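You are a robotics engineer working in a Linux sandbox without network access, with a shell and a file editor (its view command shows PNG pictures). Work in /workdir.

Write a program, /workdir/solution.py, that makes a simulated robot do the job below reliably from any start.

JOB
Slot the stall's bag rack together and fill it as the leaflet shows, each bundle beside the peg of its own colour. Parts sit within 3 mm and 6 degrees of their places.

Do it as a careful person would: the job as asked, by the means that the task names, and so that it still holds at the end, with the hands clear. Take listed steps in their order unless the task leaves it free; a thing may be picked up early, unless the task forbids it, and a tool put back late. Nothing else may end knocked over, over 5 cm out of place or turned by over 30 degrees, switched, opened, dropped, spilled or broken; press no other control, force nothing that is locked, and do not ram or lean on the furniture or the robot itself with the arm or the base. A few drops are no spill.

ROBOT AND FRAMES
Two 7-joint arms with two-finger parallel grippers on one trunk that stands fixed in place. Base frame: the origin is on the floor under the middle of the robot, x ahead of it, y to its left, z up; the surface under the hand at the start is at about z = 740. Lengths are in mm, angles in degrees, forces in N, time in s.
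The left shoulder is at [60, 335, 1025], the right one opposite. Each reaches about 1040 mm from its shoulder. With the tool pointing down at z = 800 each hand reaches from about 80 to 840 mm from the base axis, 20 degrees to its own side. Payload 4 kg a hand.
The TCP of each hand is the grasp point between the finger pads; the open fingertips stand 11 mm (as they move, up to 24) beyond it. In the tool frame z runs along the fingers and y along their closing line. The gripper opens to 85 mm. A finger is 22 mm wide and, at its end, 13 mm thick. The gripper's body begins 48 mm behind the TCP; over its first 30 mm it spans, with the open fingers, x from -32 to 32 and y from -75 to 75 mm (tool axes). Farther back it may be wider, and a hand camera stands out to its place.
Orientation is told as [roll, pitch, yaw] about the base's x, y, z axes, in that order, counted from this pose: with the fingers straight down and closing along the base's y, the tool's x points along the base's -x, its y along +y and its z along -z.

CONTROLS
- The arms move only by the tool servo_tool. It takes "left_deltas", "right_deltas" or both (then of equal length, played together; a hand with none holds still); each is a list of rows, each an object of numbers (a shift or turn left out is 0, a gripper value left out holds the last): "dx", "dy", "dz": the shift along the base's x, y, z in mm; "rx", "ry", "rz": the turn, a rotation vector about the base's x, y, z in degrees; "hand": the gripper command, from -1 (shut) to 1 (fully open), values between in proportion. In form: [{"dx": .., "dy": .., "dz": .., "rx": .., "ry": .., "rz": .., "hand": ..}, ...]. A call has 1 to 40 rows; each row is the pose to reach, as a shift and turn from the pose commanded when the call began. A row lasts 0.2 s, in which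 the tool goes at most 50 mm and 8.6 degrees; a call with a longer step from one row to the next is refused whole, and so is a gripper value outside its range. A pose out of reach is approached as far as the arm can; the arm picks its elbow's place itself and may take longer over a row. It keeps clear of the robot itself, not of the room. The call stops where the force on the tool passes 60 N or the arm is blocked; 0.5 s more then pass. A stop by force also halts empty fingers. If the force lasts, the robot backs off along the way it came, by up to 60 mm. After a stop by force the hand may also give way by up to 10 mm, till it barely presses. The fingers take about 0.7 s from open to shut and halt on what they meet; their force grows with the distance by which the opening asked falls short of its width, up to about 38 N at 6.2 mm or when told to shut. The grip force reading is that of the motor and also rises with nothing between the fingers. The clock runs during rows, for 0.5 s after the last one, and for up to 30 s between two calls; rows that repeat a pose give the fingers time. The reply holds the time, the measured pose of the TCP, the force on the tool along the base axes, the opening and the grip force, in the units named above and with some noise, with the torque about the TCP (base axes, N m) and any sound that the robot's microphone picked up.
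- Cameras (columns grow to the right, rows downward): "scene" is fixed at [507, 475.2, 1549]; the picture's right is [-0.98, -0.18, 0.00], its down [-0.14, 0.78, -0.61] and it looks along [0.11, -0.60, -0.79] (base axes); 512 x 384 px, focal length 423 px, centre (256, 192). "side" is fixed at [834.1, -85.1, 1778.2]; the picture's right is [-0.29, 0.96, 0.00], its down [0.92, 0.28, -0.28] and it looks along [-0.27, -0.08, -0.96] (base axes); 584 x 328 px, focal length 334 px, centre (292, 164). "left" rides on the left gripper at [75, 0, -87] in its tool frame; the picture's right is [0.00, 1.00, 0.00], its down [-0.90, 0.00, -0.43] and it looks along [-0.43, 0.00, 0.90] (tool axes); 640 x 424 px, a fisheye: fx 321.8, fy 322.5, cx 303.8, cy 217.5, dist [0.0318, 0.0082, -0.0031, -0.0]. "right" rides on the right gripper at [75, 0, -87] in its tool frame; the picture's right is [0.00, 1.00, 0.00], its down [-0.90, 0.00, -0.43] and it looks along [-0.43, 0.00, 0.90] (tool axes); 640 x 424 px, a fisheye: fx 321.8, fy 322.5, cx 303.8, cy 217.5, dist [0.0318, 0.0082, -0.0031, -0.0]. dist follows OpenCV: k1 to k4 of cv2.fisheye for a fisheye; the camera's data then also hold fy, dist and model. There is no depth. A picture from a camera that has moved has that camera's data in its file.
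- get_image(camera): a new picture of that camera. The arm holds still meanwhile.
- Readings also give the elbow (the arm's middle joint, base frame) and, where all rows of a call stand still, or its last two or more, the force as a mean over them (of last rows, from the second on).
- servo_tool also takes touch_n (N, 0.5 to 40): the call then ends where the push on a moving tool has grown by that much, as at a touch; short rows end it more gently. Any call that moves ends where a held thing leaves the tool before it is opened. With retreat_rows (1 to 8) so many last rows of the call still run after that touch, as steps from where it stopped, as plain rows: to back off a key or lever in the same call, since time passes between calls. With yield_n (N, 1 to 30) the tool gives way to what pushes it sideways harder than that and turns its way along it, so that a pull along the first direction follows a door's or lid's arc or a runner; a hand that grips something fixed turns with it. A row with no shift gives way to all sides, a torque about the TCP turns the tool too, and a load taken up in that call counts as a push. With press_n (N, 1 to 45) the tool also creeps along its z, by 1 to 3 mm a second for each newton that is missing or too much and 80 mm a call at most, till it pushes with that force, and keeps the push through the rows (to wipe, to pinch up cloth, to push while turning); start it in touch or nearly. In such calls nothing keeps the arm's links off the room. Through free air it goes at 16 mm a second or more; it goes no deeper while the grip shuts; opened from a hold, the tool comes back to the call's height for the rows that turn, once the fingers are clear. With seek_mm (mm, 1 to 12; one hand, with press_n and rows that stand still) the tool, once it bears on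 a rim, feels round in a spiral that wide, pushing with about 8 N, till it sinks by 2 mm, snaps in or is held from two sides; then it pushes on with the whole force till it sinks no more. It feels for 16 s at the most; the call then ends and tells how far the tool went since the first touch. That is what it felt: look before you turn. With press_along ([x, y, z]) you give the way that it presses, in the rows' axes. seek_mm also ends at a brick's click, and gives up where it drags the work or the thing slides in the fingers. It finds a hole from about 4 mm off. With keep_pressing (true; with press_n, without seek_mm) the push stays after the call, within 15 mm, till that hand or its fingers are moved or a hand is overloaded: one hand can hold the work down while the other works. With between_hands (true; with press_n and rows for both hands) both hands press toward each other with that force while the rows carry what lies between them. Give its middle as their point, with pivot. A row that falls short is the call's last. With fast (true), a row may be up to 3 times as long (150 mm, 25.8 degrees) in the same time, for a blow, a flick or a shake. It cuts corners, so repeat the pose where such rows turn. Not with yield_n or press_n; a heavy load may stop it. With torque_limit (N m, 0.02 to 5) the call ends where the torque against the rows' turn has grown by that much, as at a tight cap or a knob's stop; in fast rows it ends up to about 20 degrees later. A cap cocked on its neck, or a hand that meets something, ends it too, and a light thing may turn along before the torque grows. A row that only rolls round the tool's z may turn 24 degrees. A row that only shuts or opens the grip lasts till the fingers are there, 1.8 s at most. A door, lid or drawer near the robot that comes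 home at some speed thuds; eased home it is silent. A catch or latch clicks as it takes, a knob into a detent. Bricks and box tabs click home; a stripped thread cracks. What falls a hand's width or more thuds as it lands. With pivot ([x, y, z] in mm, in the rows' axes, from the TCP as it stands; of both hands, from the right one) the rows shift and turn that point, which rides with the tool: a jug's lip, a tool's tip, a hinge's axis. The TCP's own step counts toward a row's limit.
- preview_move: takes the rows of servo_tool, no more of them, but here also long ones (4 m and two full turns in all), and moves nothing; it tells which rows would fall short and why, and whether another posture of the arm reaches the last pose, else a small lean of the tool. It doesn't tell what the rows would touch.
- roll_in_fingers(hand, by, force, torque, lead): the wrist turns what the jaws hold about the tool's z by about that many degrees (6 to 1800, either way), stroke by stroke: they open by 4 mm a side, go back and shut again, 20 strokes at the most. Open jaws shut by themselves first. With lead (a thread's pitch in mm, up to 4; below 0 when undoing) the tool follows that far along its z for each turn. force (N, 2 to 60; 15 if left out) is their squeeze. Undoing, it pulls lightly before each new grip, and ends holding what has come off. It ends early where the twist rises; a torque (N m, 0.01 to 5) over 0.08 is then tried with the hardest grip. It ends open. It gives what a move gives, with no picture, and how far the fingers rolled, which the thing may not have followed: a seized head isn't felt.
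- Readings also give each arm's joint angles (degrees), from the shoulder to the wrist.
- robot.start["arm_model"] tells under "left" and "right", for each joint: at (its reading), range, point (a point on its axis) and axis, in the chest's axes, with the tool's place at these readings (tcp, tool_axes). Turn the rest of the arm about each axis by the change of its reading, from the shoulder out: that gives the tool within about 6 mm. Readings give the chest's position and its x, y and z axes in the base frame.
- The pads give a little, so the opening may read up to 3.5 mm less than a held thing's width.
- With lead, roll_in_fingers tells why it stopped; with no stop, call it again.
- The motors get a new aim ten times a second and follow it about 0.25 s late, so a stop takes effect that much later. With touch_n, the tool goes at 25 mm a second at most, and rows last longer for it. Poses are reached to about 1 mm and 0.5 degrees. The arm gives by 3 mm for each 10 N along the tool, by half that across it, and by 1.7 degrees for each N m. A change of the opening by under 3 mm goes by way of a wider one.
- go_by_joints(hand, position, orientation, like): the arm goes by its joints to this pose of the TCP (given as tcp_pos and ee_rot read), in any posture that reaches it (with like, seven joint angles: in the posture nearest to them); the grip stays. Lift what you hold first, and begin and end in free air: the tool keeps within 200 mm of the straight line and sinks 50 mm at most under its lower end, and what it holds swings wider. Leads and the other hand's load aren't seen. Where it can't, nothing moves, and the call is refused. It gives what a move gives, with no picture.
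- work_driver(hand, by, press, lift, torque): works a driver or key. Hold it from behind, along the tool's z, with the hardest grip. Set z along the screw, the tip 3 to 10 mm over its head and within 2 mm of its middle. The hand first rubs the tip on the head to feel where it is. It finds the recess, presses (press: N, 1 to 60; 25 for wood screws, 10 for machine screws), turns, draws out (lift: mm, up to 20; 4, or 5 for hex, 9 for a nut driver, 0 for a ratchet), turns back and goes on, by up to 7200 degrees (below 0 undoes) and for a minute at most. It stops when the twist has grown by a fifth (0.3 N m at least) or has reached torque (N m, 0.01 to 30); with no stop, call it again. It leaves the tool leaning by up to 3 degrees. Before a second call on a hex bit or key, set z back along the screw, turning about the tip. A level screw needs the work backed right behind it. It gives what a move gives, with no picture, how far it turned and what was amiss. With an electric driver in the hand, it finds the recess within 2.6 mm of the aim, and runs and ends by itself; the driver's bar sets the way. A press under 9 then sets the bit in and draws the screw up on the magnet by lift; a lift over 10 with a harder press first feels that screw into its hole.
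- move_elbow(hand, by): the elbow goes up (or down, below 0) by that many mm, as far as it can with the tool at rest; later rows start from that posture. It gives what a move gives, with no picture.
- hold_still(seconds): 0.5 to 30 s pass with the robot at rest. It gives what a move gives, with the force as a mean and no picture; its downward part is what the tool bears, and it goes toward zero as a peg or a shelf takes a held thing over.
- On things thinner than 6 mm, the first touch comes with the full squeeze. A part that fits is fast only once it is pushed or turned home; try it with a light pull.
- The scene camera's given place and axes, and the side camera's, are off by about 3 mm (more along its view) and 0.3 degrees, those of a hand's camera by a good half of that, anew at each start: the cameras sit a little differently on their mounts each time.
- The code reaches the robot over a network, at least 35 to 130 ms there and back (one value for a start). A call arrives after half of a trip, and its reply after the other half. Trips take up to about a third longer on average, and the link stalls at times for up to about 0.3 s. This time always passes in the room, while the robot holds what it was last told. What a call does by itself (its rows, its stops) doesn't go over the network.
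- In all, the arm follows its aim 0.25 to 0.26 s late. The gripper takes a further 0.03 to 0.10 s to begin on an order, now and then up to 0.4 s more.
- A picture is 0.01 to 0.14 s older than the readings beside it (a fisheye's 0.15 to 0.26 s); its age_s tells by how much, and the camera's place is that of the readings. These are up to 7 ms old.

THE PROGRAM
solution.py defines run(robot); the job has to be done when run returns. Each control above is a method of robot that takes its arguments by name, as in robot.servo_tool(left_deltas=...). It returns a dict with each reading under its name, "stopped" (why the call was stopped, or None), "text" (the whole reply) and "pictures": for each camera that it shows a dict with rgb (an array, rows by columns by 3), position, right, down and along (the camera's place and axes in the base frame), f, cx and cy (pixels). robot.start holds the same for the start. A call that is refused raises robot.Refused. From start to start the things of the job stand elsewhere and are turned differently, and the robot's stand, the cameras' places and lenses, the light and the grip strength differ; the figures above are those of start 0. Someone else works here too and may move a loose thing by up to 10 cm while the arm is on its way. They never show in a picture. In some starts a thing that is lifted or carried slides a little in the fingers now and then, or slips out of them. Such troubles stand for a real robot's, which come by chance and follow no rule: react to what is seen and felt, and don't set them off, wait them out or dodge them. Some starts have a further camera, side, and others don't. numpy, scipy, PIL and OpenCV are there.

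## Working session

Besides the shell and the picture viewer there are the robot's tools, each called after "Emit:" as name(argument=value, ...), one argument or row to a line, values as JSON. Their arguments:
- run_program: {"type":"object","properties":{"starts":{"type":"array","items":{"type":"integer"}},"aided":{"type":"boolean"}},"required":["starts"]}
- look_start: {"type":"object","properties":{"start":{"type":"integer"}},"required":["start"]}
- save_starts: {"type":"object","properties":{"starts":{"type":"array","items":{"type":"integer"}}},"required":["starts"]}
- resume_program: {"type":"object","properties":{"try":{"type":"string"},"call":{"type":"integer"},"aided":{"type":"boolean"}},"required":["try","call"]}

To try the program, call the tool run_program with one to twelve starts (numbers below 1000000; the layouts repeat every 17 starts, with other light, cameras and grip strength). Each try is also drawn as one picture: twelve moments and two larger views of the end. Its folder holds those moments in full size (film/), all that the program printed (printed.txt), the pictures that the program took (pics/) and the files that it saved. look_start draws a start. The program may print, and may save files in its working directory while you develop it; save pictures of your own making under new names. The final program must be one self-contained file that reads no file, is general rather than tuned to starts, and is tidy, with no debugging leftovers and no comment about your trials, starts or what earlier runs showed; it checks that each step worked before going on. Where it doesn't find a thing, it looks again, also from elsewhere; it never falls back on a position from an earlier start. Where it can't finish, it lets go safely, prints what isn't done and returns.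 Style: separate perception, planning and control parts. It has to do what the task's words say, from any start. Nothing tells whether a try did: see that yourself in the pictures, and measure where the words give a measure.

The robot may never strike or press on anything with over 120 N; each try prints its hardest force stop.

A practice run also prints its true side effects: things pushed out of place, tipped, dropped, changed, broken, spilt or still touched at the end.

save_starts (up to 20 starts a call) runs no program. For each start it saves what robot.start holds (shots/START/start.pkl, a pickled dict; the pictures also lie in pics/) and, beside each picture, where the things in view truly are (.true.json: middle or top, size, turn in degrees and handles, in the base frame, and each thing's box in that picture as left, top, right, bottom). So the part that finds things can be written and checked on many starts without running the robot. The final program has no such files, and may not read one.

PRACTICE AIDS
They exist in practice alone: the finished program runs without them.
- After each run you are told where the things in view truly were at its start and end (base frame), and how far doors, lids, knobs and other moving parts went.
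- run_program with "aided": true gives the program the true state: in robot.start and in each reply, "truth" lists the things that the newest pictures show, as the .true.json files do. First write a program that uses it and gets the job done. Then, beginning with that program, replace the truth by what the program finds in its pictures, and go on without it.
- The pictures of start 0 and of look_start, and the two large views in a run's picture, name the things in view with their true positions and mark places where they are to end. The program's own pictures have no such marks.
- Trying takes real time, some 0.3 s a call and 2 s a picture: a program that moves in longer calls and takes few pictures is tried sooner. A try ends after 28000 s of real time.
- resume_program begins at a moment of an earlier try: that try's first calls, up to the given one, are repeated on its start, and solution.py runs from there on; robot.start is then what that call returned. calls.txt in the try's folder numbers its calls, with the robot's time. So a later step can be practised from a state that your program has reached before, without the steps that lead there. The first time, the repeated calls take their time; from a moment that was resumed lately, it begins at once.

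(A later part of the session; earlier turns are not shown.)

```bash
cd /workdir; cat src/60_control.py src/45_observe.py
```

```text
# ======================================================================================================
# Control
# ======================================================================================================

class Setback(Exception):
    """A step did not work out; the job looks again and plans anew."""


class Hand:
    """One hand: its readings, its camera, what it holds and its basic moves."""

    def __init__(self, robot, side):
        self.robot, self.side, self.readings = robot, side, robot.start
        self.arm = Arm(side, robot.start['arm_model'][side], np.array(robot.start['chest position']))
        self.mount = CAMERA_MOUNT
        self.other = None
        self.part = None
        self.grip = np.eye(4)         # the held part's pose in the tool frame

    def reading(self, name):
        return np.array(self.readings[f'{self.side}_{name}'], float)

    @property
    def pose(self):
        roll, pitch, yaw = self.reading('ee_rot')
        return shift(*self.reading('tcp_pos')) @ turn(Z, yaw) @ turn(Y, pitch) @ turn(X, roll) @ DOWN

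    @property
    def width(self):
        return float(self.reading('width'))

    @property
    def spin(self):
        return -self.arm.sign * self.reading('joint angles')[6]

    def holds(self, shape):
        return -min(3.5, 0.6 * GRASPS[shape].width) < self.width - GRASPS[shape].width < 3

    def body(self, width=None):
        """The hand with what it holds, in the tool frame."""
        return gripper_boxes(width or self.width) + (self.part.shape.boxes.at(self.grip) if self.part else Boxes())

    def boxes(self):
        """The room that the hand and its arm take up."""
        elbow, wrist = self.reading('elbow'), apply(self.pose, -self.arm.hand * Z)
        return (gripper_boxes(self.width).at(self.pose) + Boxes.bar(wrist, elbow, 45)
                + Boxes.bar(elbow, self.arm.shoulder, 50))

    def shot_of(self, picture):
        return Shot(picture, self.boxes().grown(1.0) + self.other.boxes(), self.pose @ self.mount)

    def look(self):
        return self.shot_of(self.robot.get_image(camera=self.side)['pictures'][self.side])

    def servo(self, poses, opening=None, **options):
        """Play poses as the rows of one call; tells whether the hand got to the last of them."""
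        start, rows = self.pose, []
        for pose in poses:
            six = np.r_[place_of(pose) - place_of(start), untwist(pose @ inv(start))[3:]]
            rows.append(dict(zip(('dx', 'dy', 'dz', 'rx', 'ry', 'rz'), np.round(six, 3).tolist())))
            if opening is not None:
                rows[-1]['hand'] = float(np.clip(opening / 42.5 - 1, -1, 1))
        self.readings = self.other.readings = self.robot.servo_tool(**{f'{self.side}_deltas': rows}, **options)
        missed = untwist(inv(poses[-1]) @ self.pose)
        if self.readings['stopped'] or length(missed[:3]) > 2: print('   servo', self.side, missed.round(1), self.reading('wrist_force'), (self.readings['stopped'] or '')[:70])  # DBG
        return not self.readings['stopped'] and length(missed[:3]) < 6 and length(missed[3:]) < 3

    def follow(self, legs, opening=None, mm=40.0, degrees=7.0, **options):
        """Follow finely sampled paths one after the other, coming to rest between them."""
        rows, last = [], self.pose
        for leg in legs:
            if distance(last, leg[-1]) > 0.05 or turned_between(np.array([last, *leg])).sum() > 0.05:
                rows += [*resample(np.array([last, *leg]), mm, degrees), leg[-1]]
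                last = leg[-1]
        rows = np.array([*rows, last])
        turned = turned_between(np.array([self.pose, *rows])).cumsum()
        calls = np.maximum(np.arange(len(rows)) // 40, 0) if turned[-1] < 150 else (turned // 140).astype(int)
        parts = [piece for call in np.unique(calls)
                 for piece in np.array_split(rows[calls == call], (np.sum(calls == call) + 39) // 40)]
        return all(self.servo(piece, opening, **options) for piece in parts)

    def glide(self, goal, **options):
        """Go straight to a pose nearby."""
        return self.follow([self.arm.pulled_in(line(self.pose, goal))], **options)

    def feel(self, goal, force, mm=5.0):
        """Go straight to a pose, gently, unless something pushes back with this force."""
        return self.glide(goal, mm=mm, degrees=2.0, touch_n=force)

    def rise(self, by, force=15.0):
        return self.feel(shift(z=by) @ self.pose, force)

    def press(self, force, seek=None):
        """Push straight down; with seek, feel round for the way in first."""
        self.servo([self.pose] * 3, press_n=force, press_along=[0, 0, -1], **({'seek_mm': seek} if seek else {}))

    def open(self, width):
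        self.servo([self.pose] * 2, width)

    def shut(self):
        self.open(0.0)


class Observer:
    """Keeps the scene in step with what the pictures show."""

    def __init__(self, scene):
        self.scene = scene

    def find_rack(self, shots, area=WORKSPACE):
        match = find_base(shots, area)
        if match:
            self.scene.frames['rack'] = match.pose
        return match is not None

    def find_missing(self, shots, left, right):
        """Look for all that has no place yet: plates in the left area, and the rest in the right one."""
        scene = self.scene
        if 'leaflet' not in scene.frames and (match := find_leaflet(shots, scene.frames['rack'])):
            scene.frames['leaflet'] = match.pose
        for part in scene.missing(BUNDLE):
            if match := find_upright_bundle(part.colour, shots, right, scene.boxes()):
                part.place = scene.place_at(BUNDLE, match.pose)
        if 'bar' not in scene.frames and (match := find_bar(shots, right, scene.boxes())):
            scene.frames['bar'] = match.pose
        if 'bar' in scene.frames:
            self.find_posts(shots)
        self.find_plates(shots, left)
        for part in scene.missing(PEG):
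            if match := find_peg(part.colour, shots, WORKSPACE, scene.boxes(), scene.lookalikes(part)):
                part.place = scene.place_at(PEG, match.pose)

    def find_posts(self, shots):
        scene = self.scene
        for place in scene.vacant([Place('bar', post_in_bar(np.eye(4), x), SOCKET_DEPTH) for x in BAR_POSTS]):
            match = fit(POST, scene.pose(place), shots, np.array([3, 3, 0.5, 0.3, 0.3, 0.5]), scene.boxes())
            if match.holds(0.4) and scene.missing(POST):
                scene.missing(POST)[0].place = scene.place_at(POST, match.pose)

    def find_plates(self, shots, area):
        scene, found = self.scene, []
        for shape in (SIDE, SIGN, WALL):
            stored = [scene.pose(part.place) for part in scene.plates() if part.place and not part.seat]
            yaws = yaw_of(stored[0]) + np.arange(-4.0, 5.0) if stored else np.arange(0, 180, 2.0)
            if parts := scene.missing(shape):
                blockers = scene.boxes(['stand'])
                for part, match in zip(parts, find_stored_plates(shape, parts[0].colour, len(parts), shots, area,
                                                                 blockers, yaws)):
                    part.place = Place('table', match.pose)
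                    found.append(part)
        if found and 'stand' not in scene.frames:
            first = scene.pose(found[0].place)
            x, y, _ = apply(inv(first), [place_of(scene.pose(part.place)) for part in found]).T
            middle = apply(first, (np.median(x), (y.min() + y.max()) / 2, 0))
            scene.frames['stand'] = level(*middle[:2], TABLE, yaw_of(first))
            scene.slots = list(y - (y.min() + y.max()) / 2)
        for part in found:
            part.place = scene.place_at(part.shape, scene.pose(part.place))

    def match_part(self, part, pose, shots, slack, blockers, span=0.0):
        """Fit a part that is near a pose; span widens the search along its loose freedoms first."""
        if part.shape is PEG:
            view = PegView(part.colour, place_of(pose), shots, blockers, self.scene.lookalikes(part))
            match = view.fit(pose, np.r_[abs(pose[:3, :3]) @ slack[:3], slack[3:5]])
            return best_of([match], 0.65, 20)
        spans = np.where(slack >= 2, span * np.array([1, 1, 1, 0.6, 0.6, 0.6]), 0.0)
        guess = sweep(part.shape, pose, shots, spans, np.full(6, 1.0) * np.maximum(spans / 6, 0.5), blockers)
        return best_of([fit(part.shape, guess, shots, slack, blockers, (3, 2, 1.5))], 0.4)

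    def confirm(self, part, shots):
        """Refine the place of a part that should be at rest where it was last seen; tells whether it is there."""
        scene = self.scene
        pose = scene.pose(part.place)
        if part.shape is PEG:
            slack = np.array([4, 4, 0.5, 0, 0]) if abs(pose[2, 2]) > 0.95 else np.array([0.7, 4, 4, 15, 1])
        elif part.shape is POST:
            slack = np.array([3, 3, 0.5, 0.5, 0.5, 1.5])
        else:
            slack = np.array([4, 3, 0.5, 0.3 if part.shape is BUNDLE else 1.5, 0.3, 2])
        match = self.match_part(part, pose, shots, slack, scene.boxes([part]), 5.0)
        print('   confirm', part, match and (round(match.support, 2), match.count, untwist(inv(pose) @ match.pose).round(1)))  # DBG
        if match:
            part.place = scene.place_at(part.shape, match.pose)
        return match is not None

    def register(self, name, shots, blockers):
        """Tie the shots to a fixture: the first one gives its pose, and the others' cameras are moved to agree.

        Returns the pose with the shots that show the fixture, or None if the first one does not.
        """
        model, frame = self.scene.model(name), self.scene.frames[name]
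        matches = []
        for shot in shots:
            guess = sweep(model, frame, [shot], (4, 4, 0, 0, 0, 0.6), (0.8, 0.8, 1, 1, 1, 0.3), blockers)
            matches.append(fit(model, guess, [shot], np.array([3, 3, 1, 0.25, 0.25, 0.5]), blockers, (3, 2, 1.5)))
        print('   register', [(round(m.support, 2), m.count, untwist(inv(frame) @ m.pose).round(1)) for m in matches])  # DBG
        if not matches[0].holds(0.35, 25):
            return None
        seen = matches[0].pose
        tied = [shot.moved(seen @ inv(match.pose)) for shot, match in zip(shots, matches) if match.holds(0.35, 25)]
        return seen, tied

    def in_hand(self, part, tool, grip, shots):
        """The held part's pose in the tool frame; between the pads it can only slide and pivot."""
        closing = abs(grip[1, :3]) > 0.7
        slack = np.r_[np.where(closing, 0.4, 6.0), np.where(closing, 4.0, 0.3)]
        match = self.match_part(part, tool @ grip, shots, slack, self.scene.boxes([part]), 8.0)
        print('   in hand', part, match and (round(match.support, 2), match.count, untwist(inv(tool @ grip) @ match.pose).round(1)))  # DBG
        return match and inv(tool) @ match.pose
```

```bash
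cd /workdir; cat src/00_head.py src/10_geom.py src/20_shapes.py src/40_scene.py
```

```text
"""Assemble the stall's bag rack as its leaflet shows, and fill it.

The leaflet's steps: two slotted sides into the base's grooves, five cross walls onto them, four pegs into
the base, two posts, the sign into the posts, and each bundle beside the peg of its colour.

Lengths are in mm and angles in degrees; a pose is a 4 x 4 matrix in the robot's base frame.
"""
import copy
import itertools
from dataclasses import dataclass
from functools import cached_property

import cv2
import numpy as np
from scipy import ndimage
from scipy.spatial.transform import Rotation


# ======================================================================================================
# Geometry
# ======================================================================================================

X, Y, Z = np.eye(3)


def shift(x=0.0, y=0.0, z=0.0):
    pose = np.eye(4)
    pose[:3, 3] = x, y, z
    return pose


def turn(axis, degrees=1.0):
    pose = np.eye(4)
    pose[:3, :3] = Rotation.from_rotvec(np.multiply(axis, degrees), degrees=True).as_matrix()
    return pose


def twist(six):
    return shift(*six[:3]) @ turn(six[3:])


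def untwist(pose):
    return np.r_[pose[:3, 3], Rotation.from_matrix(pose[:3, :3]).as_rotvec(degrees=True)]


def level(x, y, z, yaw=0.0):
    return shift(x, y, z) @ turn(Z, yaw)


def inv(pose):
    return np.linalg.inv(pose)


def apply(pose, points):
    return np.asarray(points, float) @ np.swapaxes(pose[..., :3, :3], -1, -2) + (
        pose[:3, 3] if pose.ndim == 2 else pose[..., None, :3, 3])


def place_of(pose):
    return pose[..., :3, 3]


def yaw_of(pose):
    return float(np.degrees(np.arctan2(pose[1, 0], pose[0, 0])))


def length(vectors):
    return np.linalg.norm(vectors, axis=-1)


def unit(vectors):
    return vectors / np.maximum(length(vectors), 1e-9)[..., None]


def angle(a, b):
    return np.degrees(np.arccos(np.clip(np.sum(unit(a) * unit(b), -1), -1, 1)))


def wrap(degrees):
    return (degrees + 180.0) % 360.0 - 180.0


def distance(a, b):
    return float(length(place_of(a) - place_of(b)))


def swing(a, b):
    """The shortest turn that takes direction a to direction b, as a rotation vector."""
    return unit(np.cross(a, b)) * angle(a, b)


class Boxes:
    """A set of oriented boxes, for clearances and lines of sight."""

    def __init__(self, poses=(), halves=()):
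        self.poses = np.reshape(poses, (-1, 4, 4)).astype(float)
        self.halves = np.reshape(halves, (-1, 3)).astype(float)

    @classmethod
    def spanning(cls, *spans):
        """Boxes given as (x0, x1, y0, y1, z0, z1)."""
        spans = np.reshape(spans, (-1, 3, 2))
        return cls([shift(*s.mean(1)) for s in spans], abs(spans[..., 1] - spans[..., 0]) / 2)

    @classmethod
    def bar(cls, a, b, half):
        return cls([shift(*(a + b) / 2) @ turn(swing(Z, b - a))], [(half, half, length(b - a) / 2 + half)])

    def __add__(self, other):
        return Boxes(np.concatenate([self.poses, other.poses]), np.concatenate([self.halves, other.halves]))

    def at(self, pose):
        return Boxes(pose @ self.poses, self.halves)

    def near(self, point, reach):
        keep = self.distances(point[None])[0] < reach
        return Boxes(self.poses[keep], self.halves[keep])

    def grown(self, by):
        return Boxes(self.poses, np.maximum(self.halves + by, 0.05))

    def corners(self):
        signs = np.array(list(itertools.product((-1, 1), repeat=3)))
        return apply(self.poses, signs * self.halves[:, None]).reshape(-1, 3)

    def local(self, points):
        """Points in every box's own axes: points by boxes by 3."""
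        axes = self.poses[:, :3, :3]
        turned = points @ axes.transpose(1, 0, 2).reshape(3, -1)
        return turned.reshape(len(points), len(axes), 3) - np.einsum('bi,bij->bj', place_of(self.poses), axes)

    def distances(self, points):
        return length(np.maximum(abs(self.local(points)) - self.halves, 0))

    def hide(self, eye, points):
        """Which of the points cannot be seen from the eye."""
        start = self.local(eye[None])
        ray = self.local(points) - start
        ray = np.where(abs(ray) < 1e-9, 1e-9, ray)
        a, b = (-self.halves - start) / ray, (self.halves - start) / ray
        enter, leave = np.minimum(a, b).max(2), np.maximum(a, b).min(2)
        return ((enter < leave) & (enter < 1) & (enter > 0)).any(1)

    def gaps(self, poses, others, limit=25.0):
        """Clearance from the other boxes, up to limit, with this set carried to each of the poses."""
        mine = (poses[:, None] @ self.poses).reshape(-1, 4, 4)
        halves = np.tile(self.halves, (len(poses), 1))
        extent = (abs(mine[:, :3, :3]) @ halves[..., None])[:, None, :, 0] + limit
        extent = extent + (abs(others.poses[:, :3, :3]) @ others.halves[..., None])[..., 0]
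        i, j = np.nonzero((abs(place_of(mine)[:, None] - place_of(others.poses)) < extent).all(2))
        axes_a, axes_b = mine[i, :3, :3].transpose(0, 2, 1), others.poses[j, :3, :3].transpose(0, 2, 1)
        crossed = unit(np.cross(axes_a[:, :, None], axes_b[:, None]).reshape(-1, 9, 3) + 1e-7 * axes_a[:, :1])
        axes = np.concatenate([axes_a, axes_b, crossed], 1)
        apart = abs(axes @ (place_of(others.poses[j]) - place_of(mine[i]))[..., None])
        apart -= abs(axes @ mine[i, :3, :3]) @ halves[i, :, None]
        apart -= abs(axes @ others.poses[j, :3, :3]) @ others.halves[j, :, None]
        result = np.full(len(poses), limit)
        np.minimum.at(result, i // len(self.halves), apart[..., 0].max(1, initial=-1e9))
        return result


# ======================================================================================================
# The kit and the gripper
# ======================================================================================================

def segment(a, b, spacing=8.0):
    """Samples along a straight edge: rows of a point and the edge's direction."""
    a, b = np.asarray(a, float), np.asarray(b, float)
    count = max(2, int(round(length(b - a) / spacing)))
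    inset = min(0.35, 2.0 / length(b - a))
    along = np.linspace(inset, 1 - inset, count)[:, None]
    return np.hstack([a + along * (b - a), np.tile(unit(b - a), (count, 1))])


def loop(corners, spacing=8.0):
    return np.vstack([segment(a, b, spacing) for a, b in zip(corners, np.roll(corners, -1, 0))])


def rectangle(x0, x1, y0, y1, z, spacing=8.0):
    return loop([(x0, y0, z), (x1, y0, z), (x1, y1, z), (x0, y1, z)], spacing)


def circle(x, y, z, radius, count=10):
    a = np.arange(count) * 2 * np.pi / count
    return np.c_[x + radius * np.cos(a), y + radius * np.sin(a), z + 0 * a, -np.sin(a), np.cos(a), 0 * a]


def prism(outline, thickness, spacing=8.0):
    """The edges of an outline in the x-z plane that is extruded along y."""
    half = thickness / 2
    faces = [loop([(x, y, z) for x, z in outline], spacing) for y in (-half, half)]
    return np.vstack(faces + [segment((x, -half, z), (x, half, z), 1.5 + thickness / 12) for x, z in outline])


def notched(width, height, slots=(), slot_width=6.4, depth=0.0):
    """A plate's outline with slots cut from its top edge (depth > 0) or its bottom edge (depth < 0)."""
    w, h = width / 2, height / 2 * (-1 if depth < 0 else 1)
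    outline = [(w, h), (w, -h), (-w, -h), (-w, h)]
    for x in slots:
        x0, x1 = x - slot_width / 2, x + slot_width / 2
        outline += [(x0, h), (x0, h - depth), (x1, h - depth), (x1, h)]
    return outline


class Shape:
    """A thing's model: the boxes that it fills and the edges that it shows."""

    def __init__(self, name, boxes, lines):
        self.name, self.boxes, self.lines = name, boxes, lines
        corners = boxes.corners()
        self.size = corners.max(0) - corners.min(0)

    def edges(self, eye):
        """The edge samples that the thing itself leaves in sight of an eye, given in its own frame."""
        return self.lines[~self.boxes.grown(-0.4).hide(eye, self.lines[:, :3])]


class PegShape(Shape):
    """A round head on a stem; the origin is the middle of the head and the stem points along -z."""
    RADIUS, HALF, STEM_RADIUS, TIP = 9.5, 10.0, 4.0, -24.0

    def __init__(self):
        boxes = Boxes.spanning((-8.5, 8.5, -8.5, 8.5, -self.HALF, self.HALF), (-4, 4, -4, 4, self.TIP, -self.HALF))
        super().__init__('peg', boxes, np.zeros((0, 6)))
        self.size = np.array([19.0, 19.0, 34.0])

    def edges(self, eye):
        head = self.outline(eye, self.RADIUS, -self.HALF, self.HALF, 1.0)
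        stem = self.outline(eye, self.STEM_RADIUS, self.TIP, -self.HALF, 0.5)
        ray = eye - stem[:, :3]
        sight = stem[:, None, :3] + np.linspace(1, 30, 20)[:, None] * unit(ray)[:, None]
        hidden = ((length(sight[..., :2]) < self.RADIUS + 0.5) & (abs(sight[..., 2]) < self.HALF)).any(1)
        return np.vstack([head, stem[~hidden & (stem[:, 2] < -self.HALF - 1)]])

    @staticmethod
    def outline(eye, radius, low, high, bevel):
        toward = np.arctan2(eye[1], eye[0])
        spread = np.arccos(min(1.0, radius / max(length(eye[:2]), 1e-6)))
        rows = []
        for z, outward in ((low, -1), (high, 1)):
            rim = circle(0, 0, z - outward * bevel * 0.4, radius - bevel * 0.4, int(radius * 2))
            facing = rim[:, :2] @ eye[:2] > radius ** 2
            rows.append(rim[facing != ((eye[2] - z) * outward > 0)])
        if spread > 0.3:
            for a in (toward - spread, toward + spread):
                x, y = radius * np.cos(a), radius * np.sin(a)
                rows.append(segment((x, y, low), (x, y, high), 3.0))
        return np.vstack(rows)


def plate(name, width, thickness, height, **slots):
    boxes = Boxes([np.eye(4)], [(width / 2, thickness / 2, height / 2)])
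    return Shape(name, boxes, prism(notched(width, height, **slots), thickness))


COLOURS = ('red', 'green', 'purple', 'orange')        # from the sign's end to the front, as on the leaflet
# Paints, by hue, least saturation and how far brightness makes up for saturation (see tones_of).
PAINTS = {'red': (10, 0.45, 0), 'green': (-147, 0.3, 0), 'purple': (68, 0.33, 0), 'orange': (-54, 0.54, 0.7),
          'teal': (172, 0.22, 0), 'wood': (-52, 0.13, 0)}
WALL_Y = (96.0, 48.0, 0.0, -48.0, -96.0)
BAY_Y = (72.0, 24.0, -24.0, -72.0)
GROOVE_X, PEG_X, POST_X, POST_Y = 88.5, 122.0, 60.0, 132.0
BASE_HEIGHT, BAR_HEIGHT, SOCKET_DEPTH, SIGN_SLOT = 22.0, 20.0, 14.0, 26.0
TABLE, STAND_FLOOR = 740.0, 6.0
WORKSPACE = (180, 980, -700, 560)
BAR_HOLES = (-130.0, -78.0, -26.0, 26.0)
BAR_POSTS = (78.0, 130.0)

SIDE = plate('side', 228, 6, 68, slots=WALL_Y[::-1], slot_width=7.0, depth=27.0)
WALL = plate('wall', 208, 6, 64, slots=(-GROOVE_X, GROOVE_X), depth=-27.0)
SIGN = plate('sign', 200, 4, 70)
POST = plate('post', 16, 16, 140)
POST.lines = np.vstack([POST.lines] + [segment((-8, y, 70), (8, y, 70), 4.0) for y in (-2.6, 2.6)])
BUNDLE = plate('bundle', 163, 34, 103)
BUNDLE.lines = np.vstack([BUNDLE.lines] + [segment((x, -17, 51.5), (x, 17, 51.5), 3.0) for x in (-15, 15)])
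PEG = PegShape()

# The rack's frame lies on the base's top face, midway between the grooves: x toward the pegs, y toward the sign.
BASE_OUTLINE = (-107.75, 138.25, -126.0, 152.0)
BASE = Shape('base', Boxes.spanning((*BASE_OUTLINE, -BASE_HEIGHT, 0)), np.vstack(
    [rectangle(*BASE_OUTLINE, 0, 16.0)]
    + [rectangle(x - 3.2, x + 3.2, -114.2, 114.2, 0, 10.0) for x in (-GROOVE_X, GROOVE_X)]
    + [rectangle(x - 8.2, x + 8.2, POST_Y - 8.2, POST_Y + 8.2, 0, 4.0) for x in (-POST_X, POST_X)]
    + [circle(PEG_X, y, 0, 4.2) for y in BAY_Y]))
# The bar in which the pegs and posts are kept; its frame lies on its top face with x toward the posts.
BAR = Shape('bar', Boxes.spanning((-154, 154, -20, 20, -BAR_HEIGHT, 0)), np.vstack(
    [rectangle(-154, 154, -20, 20, 0, 14.0)] + [segment((x, -18, 0), (x, 18, 0), 2.5) for x in (-154, 154)]
    + [circle(x, 0, 0, 4.2) for x in BAR_HOLES]))

# The plates' stand; its frame lies on the table, with x along the plates.
STAND = Shape('stand', Boxes.spanning((-76, 76, -165, 165, 0, 20)), np.zeros((0, 6)))
# The leaflet's board; its frame lies midway on its foot, with z up the board and x out of its back.
LEAFLET = Shape('leaflet', Boxes.spanning((0, 4, -210, 210, 0, 300)),
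                loop([(0, -210, 0), (0, 210, 0), (0, 210, 300), (0, -210, 300)], 14.0))
LEAFLET_LEAN = 30.0

# The edges of the open finger pads in the tool frame, by which a hand's camera is located on its mount.
PADS = Shape('pads', Boxes.spanning((0, 1, 0, 1, -301, -300)), np.vstack([
    segment(np.multiply(a, (1, side, 1)), np.multiply(b, (1, side, 1)), spacing)
    for side in (-1, 1) for a, b, spacing in (
        ((11, 42.9, -24), (11, 42.9, 8), 3), ((11, 49.6, -24), (11, 49.6, 8), 3),
        ((11, 42.9, 10.2), (11, 49.6, 10.2), 1.2), ((11, 42.9, -26.7), (11, 49.6, -26.7), 1.2),
        ((9, 42.6, 10.2), (-8, 42.6, 10.2), 2), ((-10.1, 42.6, -22), (-10.1, 42.6, 6), 3))]))
CAMERA_MOUNT = shift(75, 0, -87) @ turn(Y, -25.5) @ turn(Z, 90)
DOWN = turn(Y, 180)                                   # the tool's axes with the fingers straight down


def finger_reach(width):
    """How far the fingertips stand beyond the TCP at an opening."""
    return float(np.interp(width, (0, 20, 35, 47, 65, 85), (24.0, 23.6, 22.5, 21.0, 17.3, 11.0)))


def gripper_boxes(width):
    """The hand at an opening, in the tool frame."""
    y, tip = width / 2, finger_reach(width)
    pairs = [(-11, 11, y, y + 13, tip - 45, tip),                      # finger
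             (-13, 13, y + 3, y + 32, tip - 57, tip - 43),             # its lever
             (-19.5, 19.5, min(y + 3, 6), y + 17, -60, tip - 45),      # inner link
             (-15, 15, 57, 75, -95, -36),                              # outer link
             (-30, 30, 20, 40, -100, -62)]
    mirrored = [(x0, x1, -y1, -y0, z0, z1) for x0, x1, y0, y1, z0, z1 in pairs]
    return Boxes.spanning(*pairs, *mirrored,
                          (-30, 30, -24, 24, -100, -49),               # palm
                          (-15, 15, -57, 57, -95, -72),
                          (-38, 38, -38, 38, -310, -100),              # wrist
                          (-54, -29, -17, 17, -122, -82),
                          (38, 99, -16, 16, -128, -90),                # camera
                          (63, 90, -16, 16, -90, -83),
                          (35, 82, -46, 46, -180, -128))



# ======================================================================================================
# What is known about the table
# ======================================================================================================

@dataclass(eq=False)
class Place:
    """A place for a part, in one of the scene's frames; depth is how far the part sinks in between other things."""
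    frame: str
    local: np.ndarray
    depth: float = 0.0


@dataclass(eq=False)
class Part:
    shape: Shape
    colour: str
    place: Place = None               # None while it is held or lost
    seat: Place = None                # the seat in the rack that it fills
    held: bool = False

    def __str__(self):
        return f'{self.colour} {self.shape.name}' if self.shape in (PEG, BUNDLE) else self.shape.name


def seats_for(part):
    """The seats in the rack that a part may fill."""
    def seat(x, y, foot, depth):
        middle = -PEG.TIP if part.shape is PEG else part.shape.size[2] / 2
        return Place('rack', level(x, y, foot + middle, 90 * (part.shape is SIDE)), depth)

    if part.shape is SIDE:
        return [seat(x, 0, -SOCKET_DEPTH, SOCKET_DEPTH) for x in (GROOVE_X, -GROOVE_X)]
    if part.shape is WALL:
        return [seat(0, y, 0, SIDE.size[2] - SOCKET_DEPTH) for y in WALL_Y]
    if part.shape is POST:
        return [seat(x, POST_Y, -SOCKET_DEPTH, SOCKET_DEPTH) for x in (-POST_X, POST_X)]
    if part.shape is SIGN:
        return [seat(0, POST_Y, POST.size[2] - SOCKET_DEPTH - SIGN_SLOT, SIGN_SLOT)]
    y = BAY_Y[COLOURS.index(part.colour)]
    return [seat(PEG_X, y, -SOCKET_DEPTH, SOCKET_DEPTH) if part.shape is PEG else seat(0, y, 0, WALL.size[2])]


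class Scene:
    FIXTURES = {'rack': BASE, 'bar': BAR, 'stand': STAND, 'leaflet': LEAFLET}

    def __init__(self):
        self.frames = {'table': np.eye(4)}
        self.parts = ([Part(SIDE, 'teal') for _ in range(2)] + [Part(WALL, 'wood') for _ in WALL_Y]
                      + [Part(PEG, colour) for colour in COLOURS] + [Part(POST, 'wood') for _ in range(2)]
                      + [Part(SIGN, 'orange')] + [Part(BUNDLE, colour) for colour in COLOURS])
        self.slots = []
        self.table = np.zeros((0, 3)), np.zeros(0)

    def all(self, shape):
        return [part for part in self.parts if part.shape is shape]

    def missing(self, shape):
        return [part for part in self.all(shape) if not part.place and not part.held]

    def due(self):
        """The parts that the leaflet's present step still asks for."""
        waiting = [part for part in self.parts if not part.seat]
        return [part for part in waiting if part.shape is waiting[0].shape]

    def on_rack(self, part):
        x, y, _ = apply(inv(self.frames['rack']), place_of(self.pose(part.place))) if part.place else (np.inf,) * 3
        return BASE_OUTLINE[0] < x < BASE_OUTLINE[1] and BASE_OUTLINE[2] < y < BASE_OUTLINE[3]

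    def plates(self):
        return [part for part in self.parts if part.shape in (SIDE, WALL, SIGN)]

    def pose(self, place):
        return self.frames[place.frame] @ place.local

    def place_at(self, shape, pose):
        """A pose as a place: in the frame of the fixture in which the part stands, if there is one."""
        foot = apply(pose, [(0, 0, PEG.TIP + 2 if shape is PEG else 2 - shape.size[2] / 2)])
        for name in ('rack', 'bar', 'stand'):
            if name in self.frames and self.FIXTURES[name].boxes.at(self.frames[name]).distances(foot).min() == 0:
                return Place(name, inv(self.frames[name]) @ pose, SOCKET_DEPTH)
        return Place('table', pose)

    def model(self, name):
        """A fixture together with the parts that stand fast in it, as one shape."""
        boxes, lines = self.FIXTURES[name].boxes, [self.FIXTURES[name].lines]
        for part in self.parts:
            if name == 'rack' and part.seat and part.shape in (SIDE, WALL, POST):
                local = part.seat.local
                boxes = boxes + part.shape.boxes.at(local)
                lines.append(np.c_[apply(local, part.shape.lines[:, :3]), part.shape.lines[:, 3:] @ local[:3, :3].T])
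        return Shape(name, boxes, np.vstack(lines))

    def boxes(self, without=()):
        """Everything on the table but some parts, or fixtures given by name."""
        things = [shape.boxes.at(self.frames[name]) for name, shape in self.FIXTURES.items()
                  if name in self.frames and name not in without]
        things += [part.shape.boxes.at(self.pose(part.place)) for part in self.parts
                   if part.place and part not in without]
        return sum(things, Boxes())

    def obstacles(self, without=()):
        """What a hand has to keep clear of; it may come very near to the surfaces that parts rest on."""
        floors = Boxes.spanning((0, 1500, -1500, 1500, TABLE - 100, TABLE)) + self.boxes([*self.parts, 'leaflet'])
        return floors.at(shift(z=-1.5)) + self.boxes([*without, 'rack', 'bar', 'stand'])

    def lookalikes(self, peg):
        """The things that show a peg's colour too."""
        others = [part for part in self.parts if part is peg or part.colour != peg.colour]
        return self.boxes([*others, 'rack', 'bar', 'stand']).grown(2.5)

    def vacant(self, places, but=None):
        taken = [self.pose(part.place) for part in self.parts if part.place and part is not but]
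        return [place for place in places if all(distance(self.pose(place), pose) > 12 for pose in taken)]

    def open_seats(self, part):
        taken = [other.seat.local for other in self.parts if other.seat and other is not part]
        return [seat for seat in seats_for(part) if all(distance(seat.local, local) > 1 for local in taken)]
```

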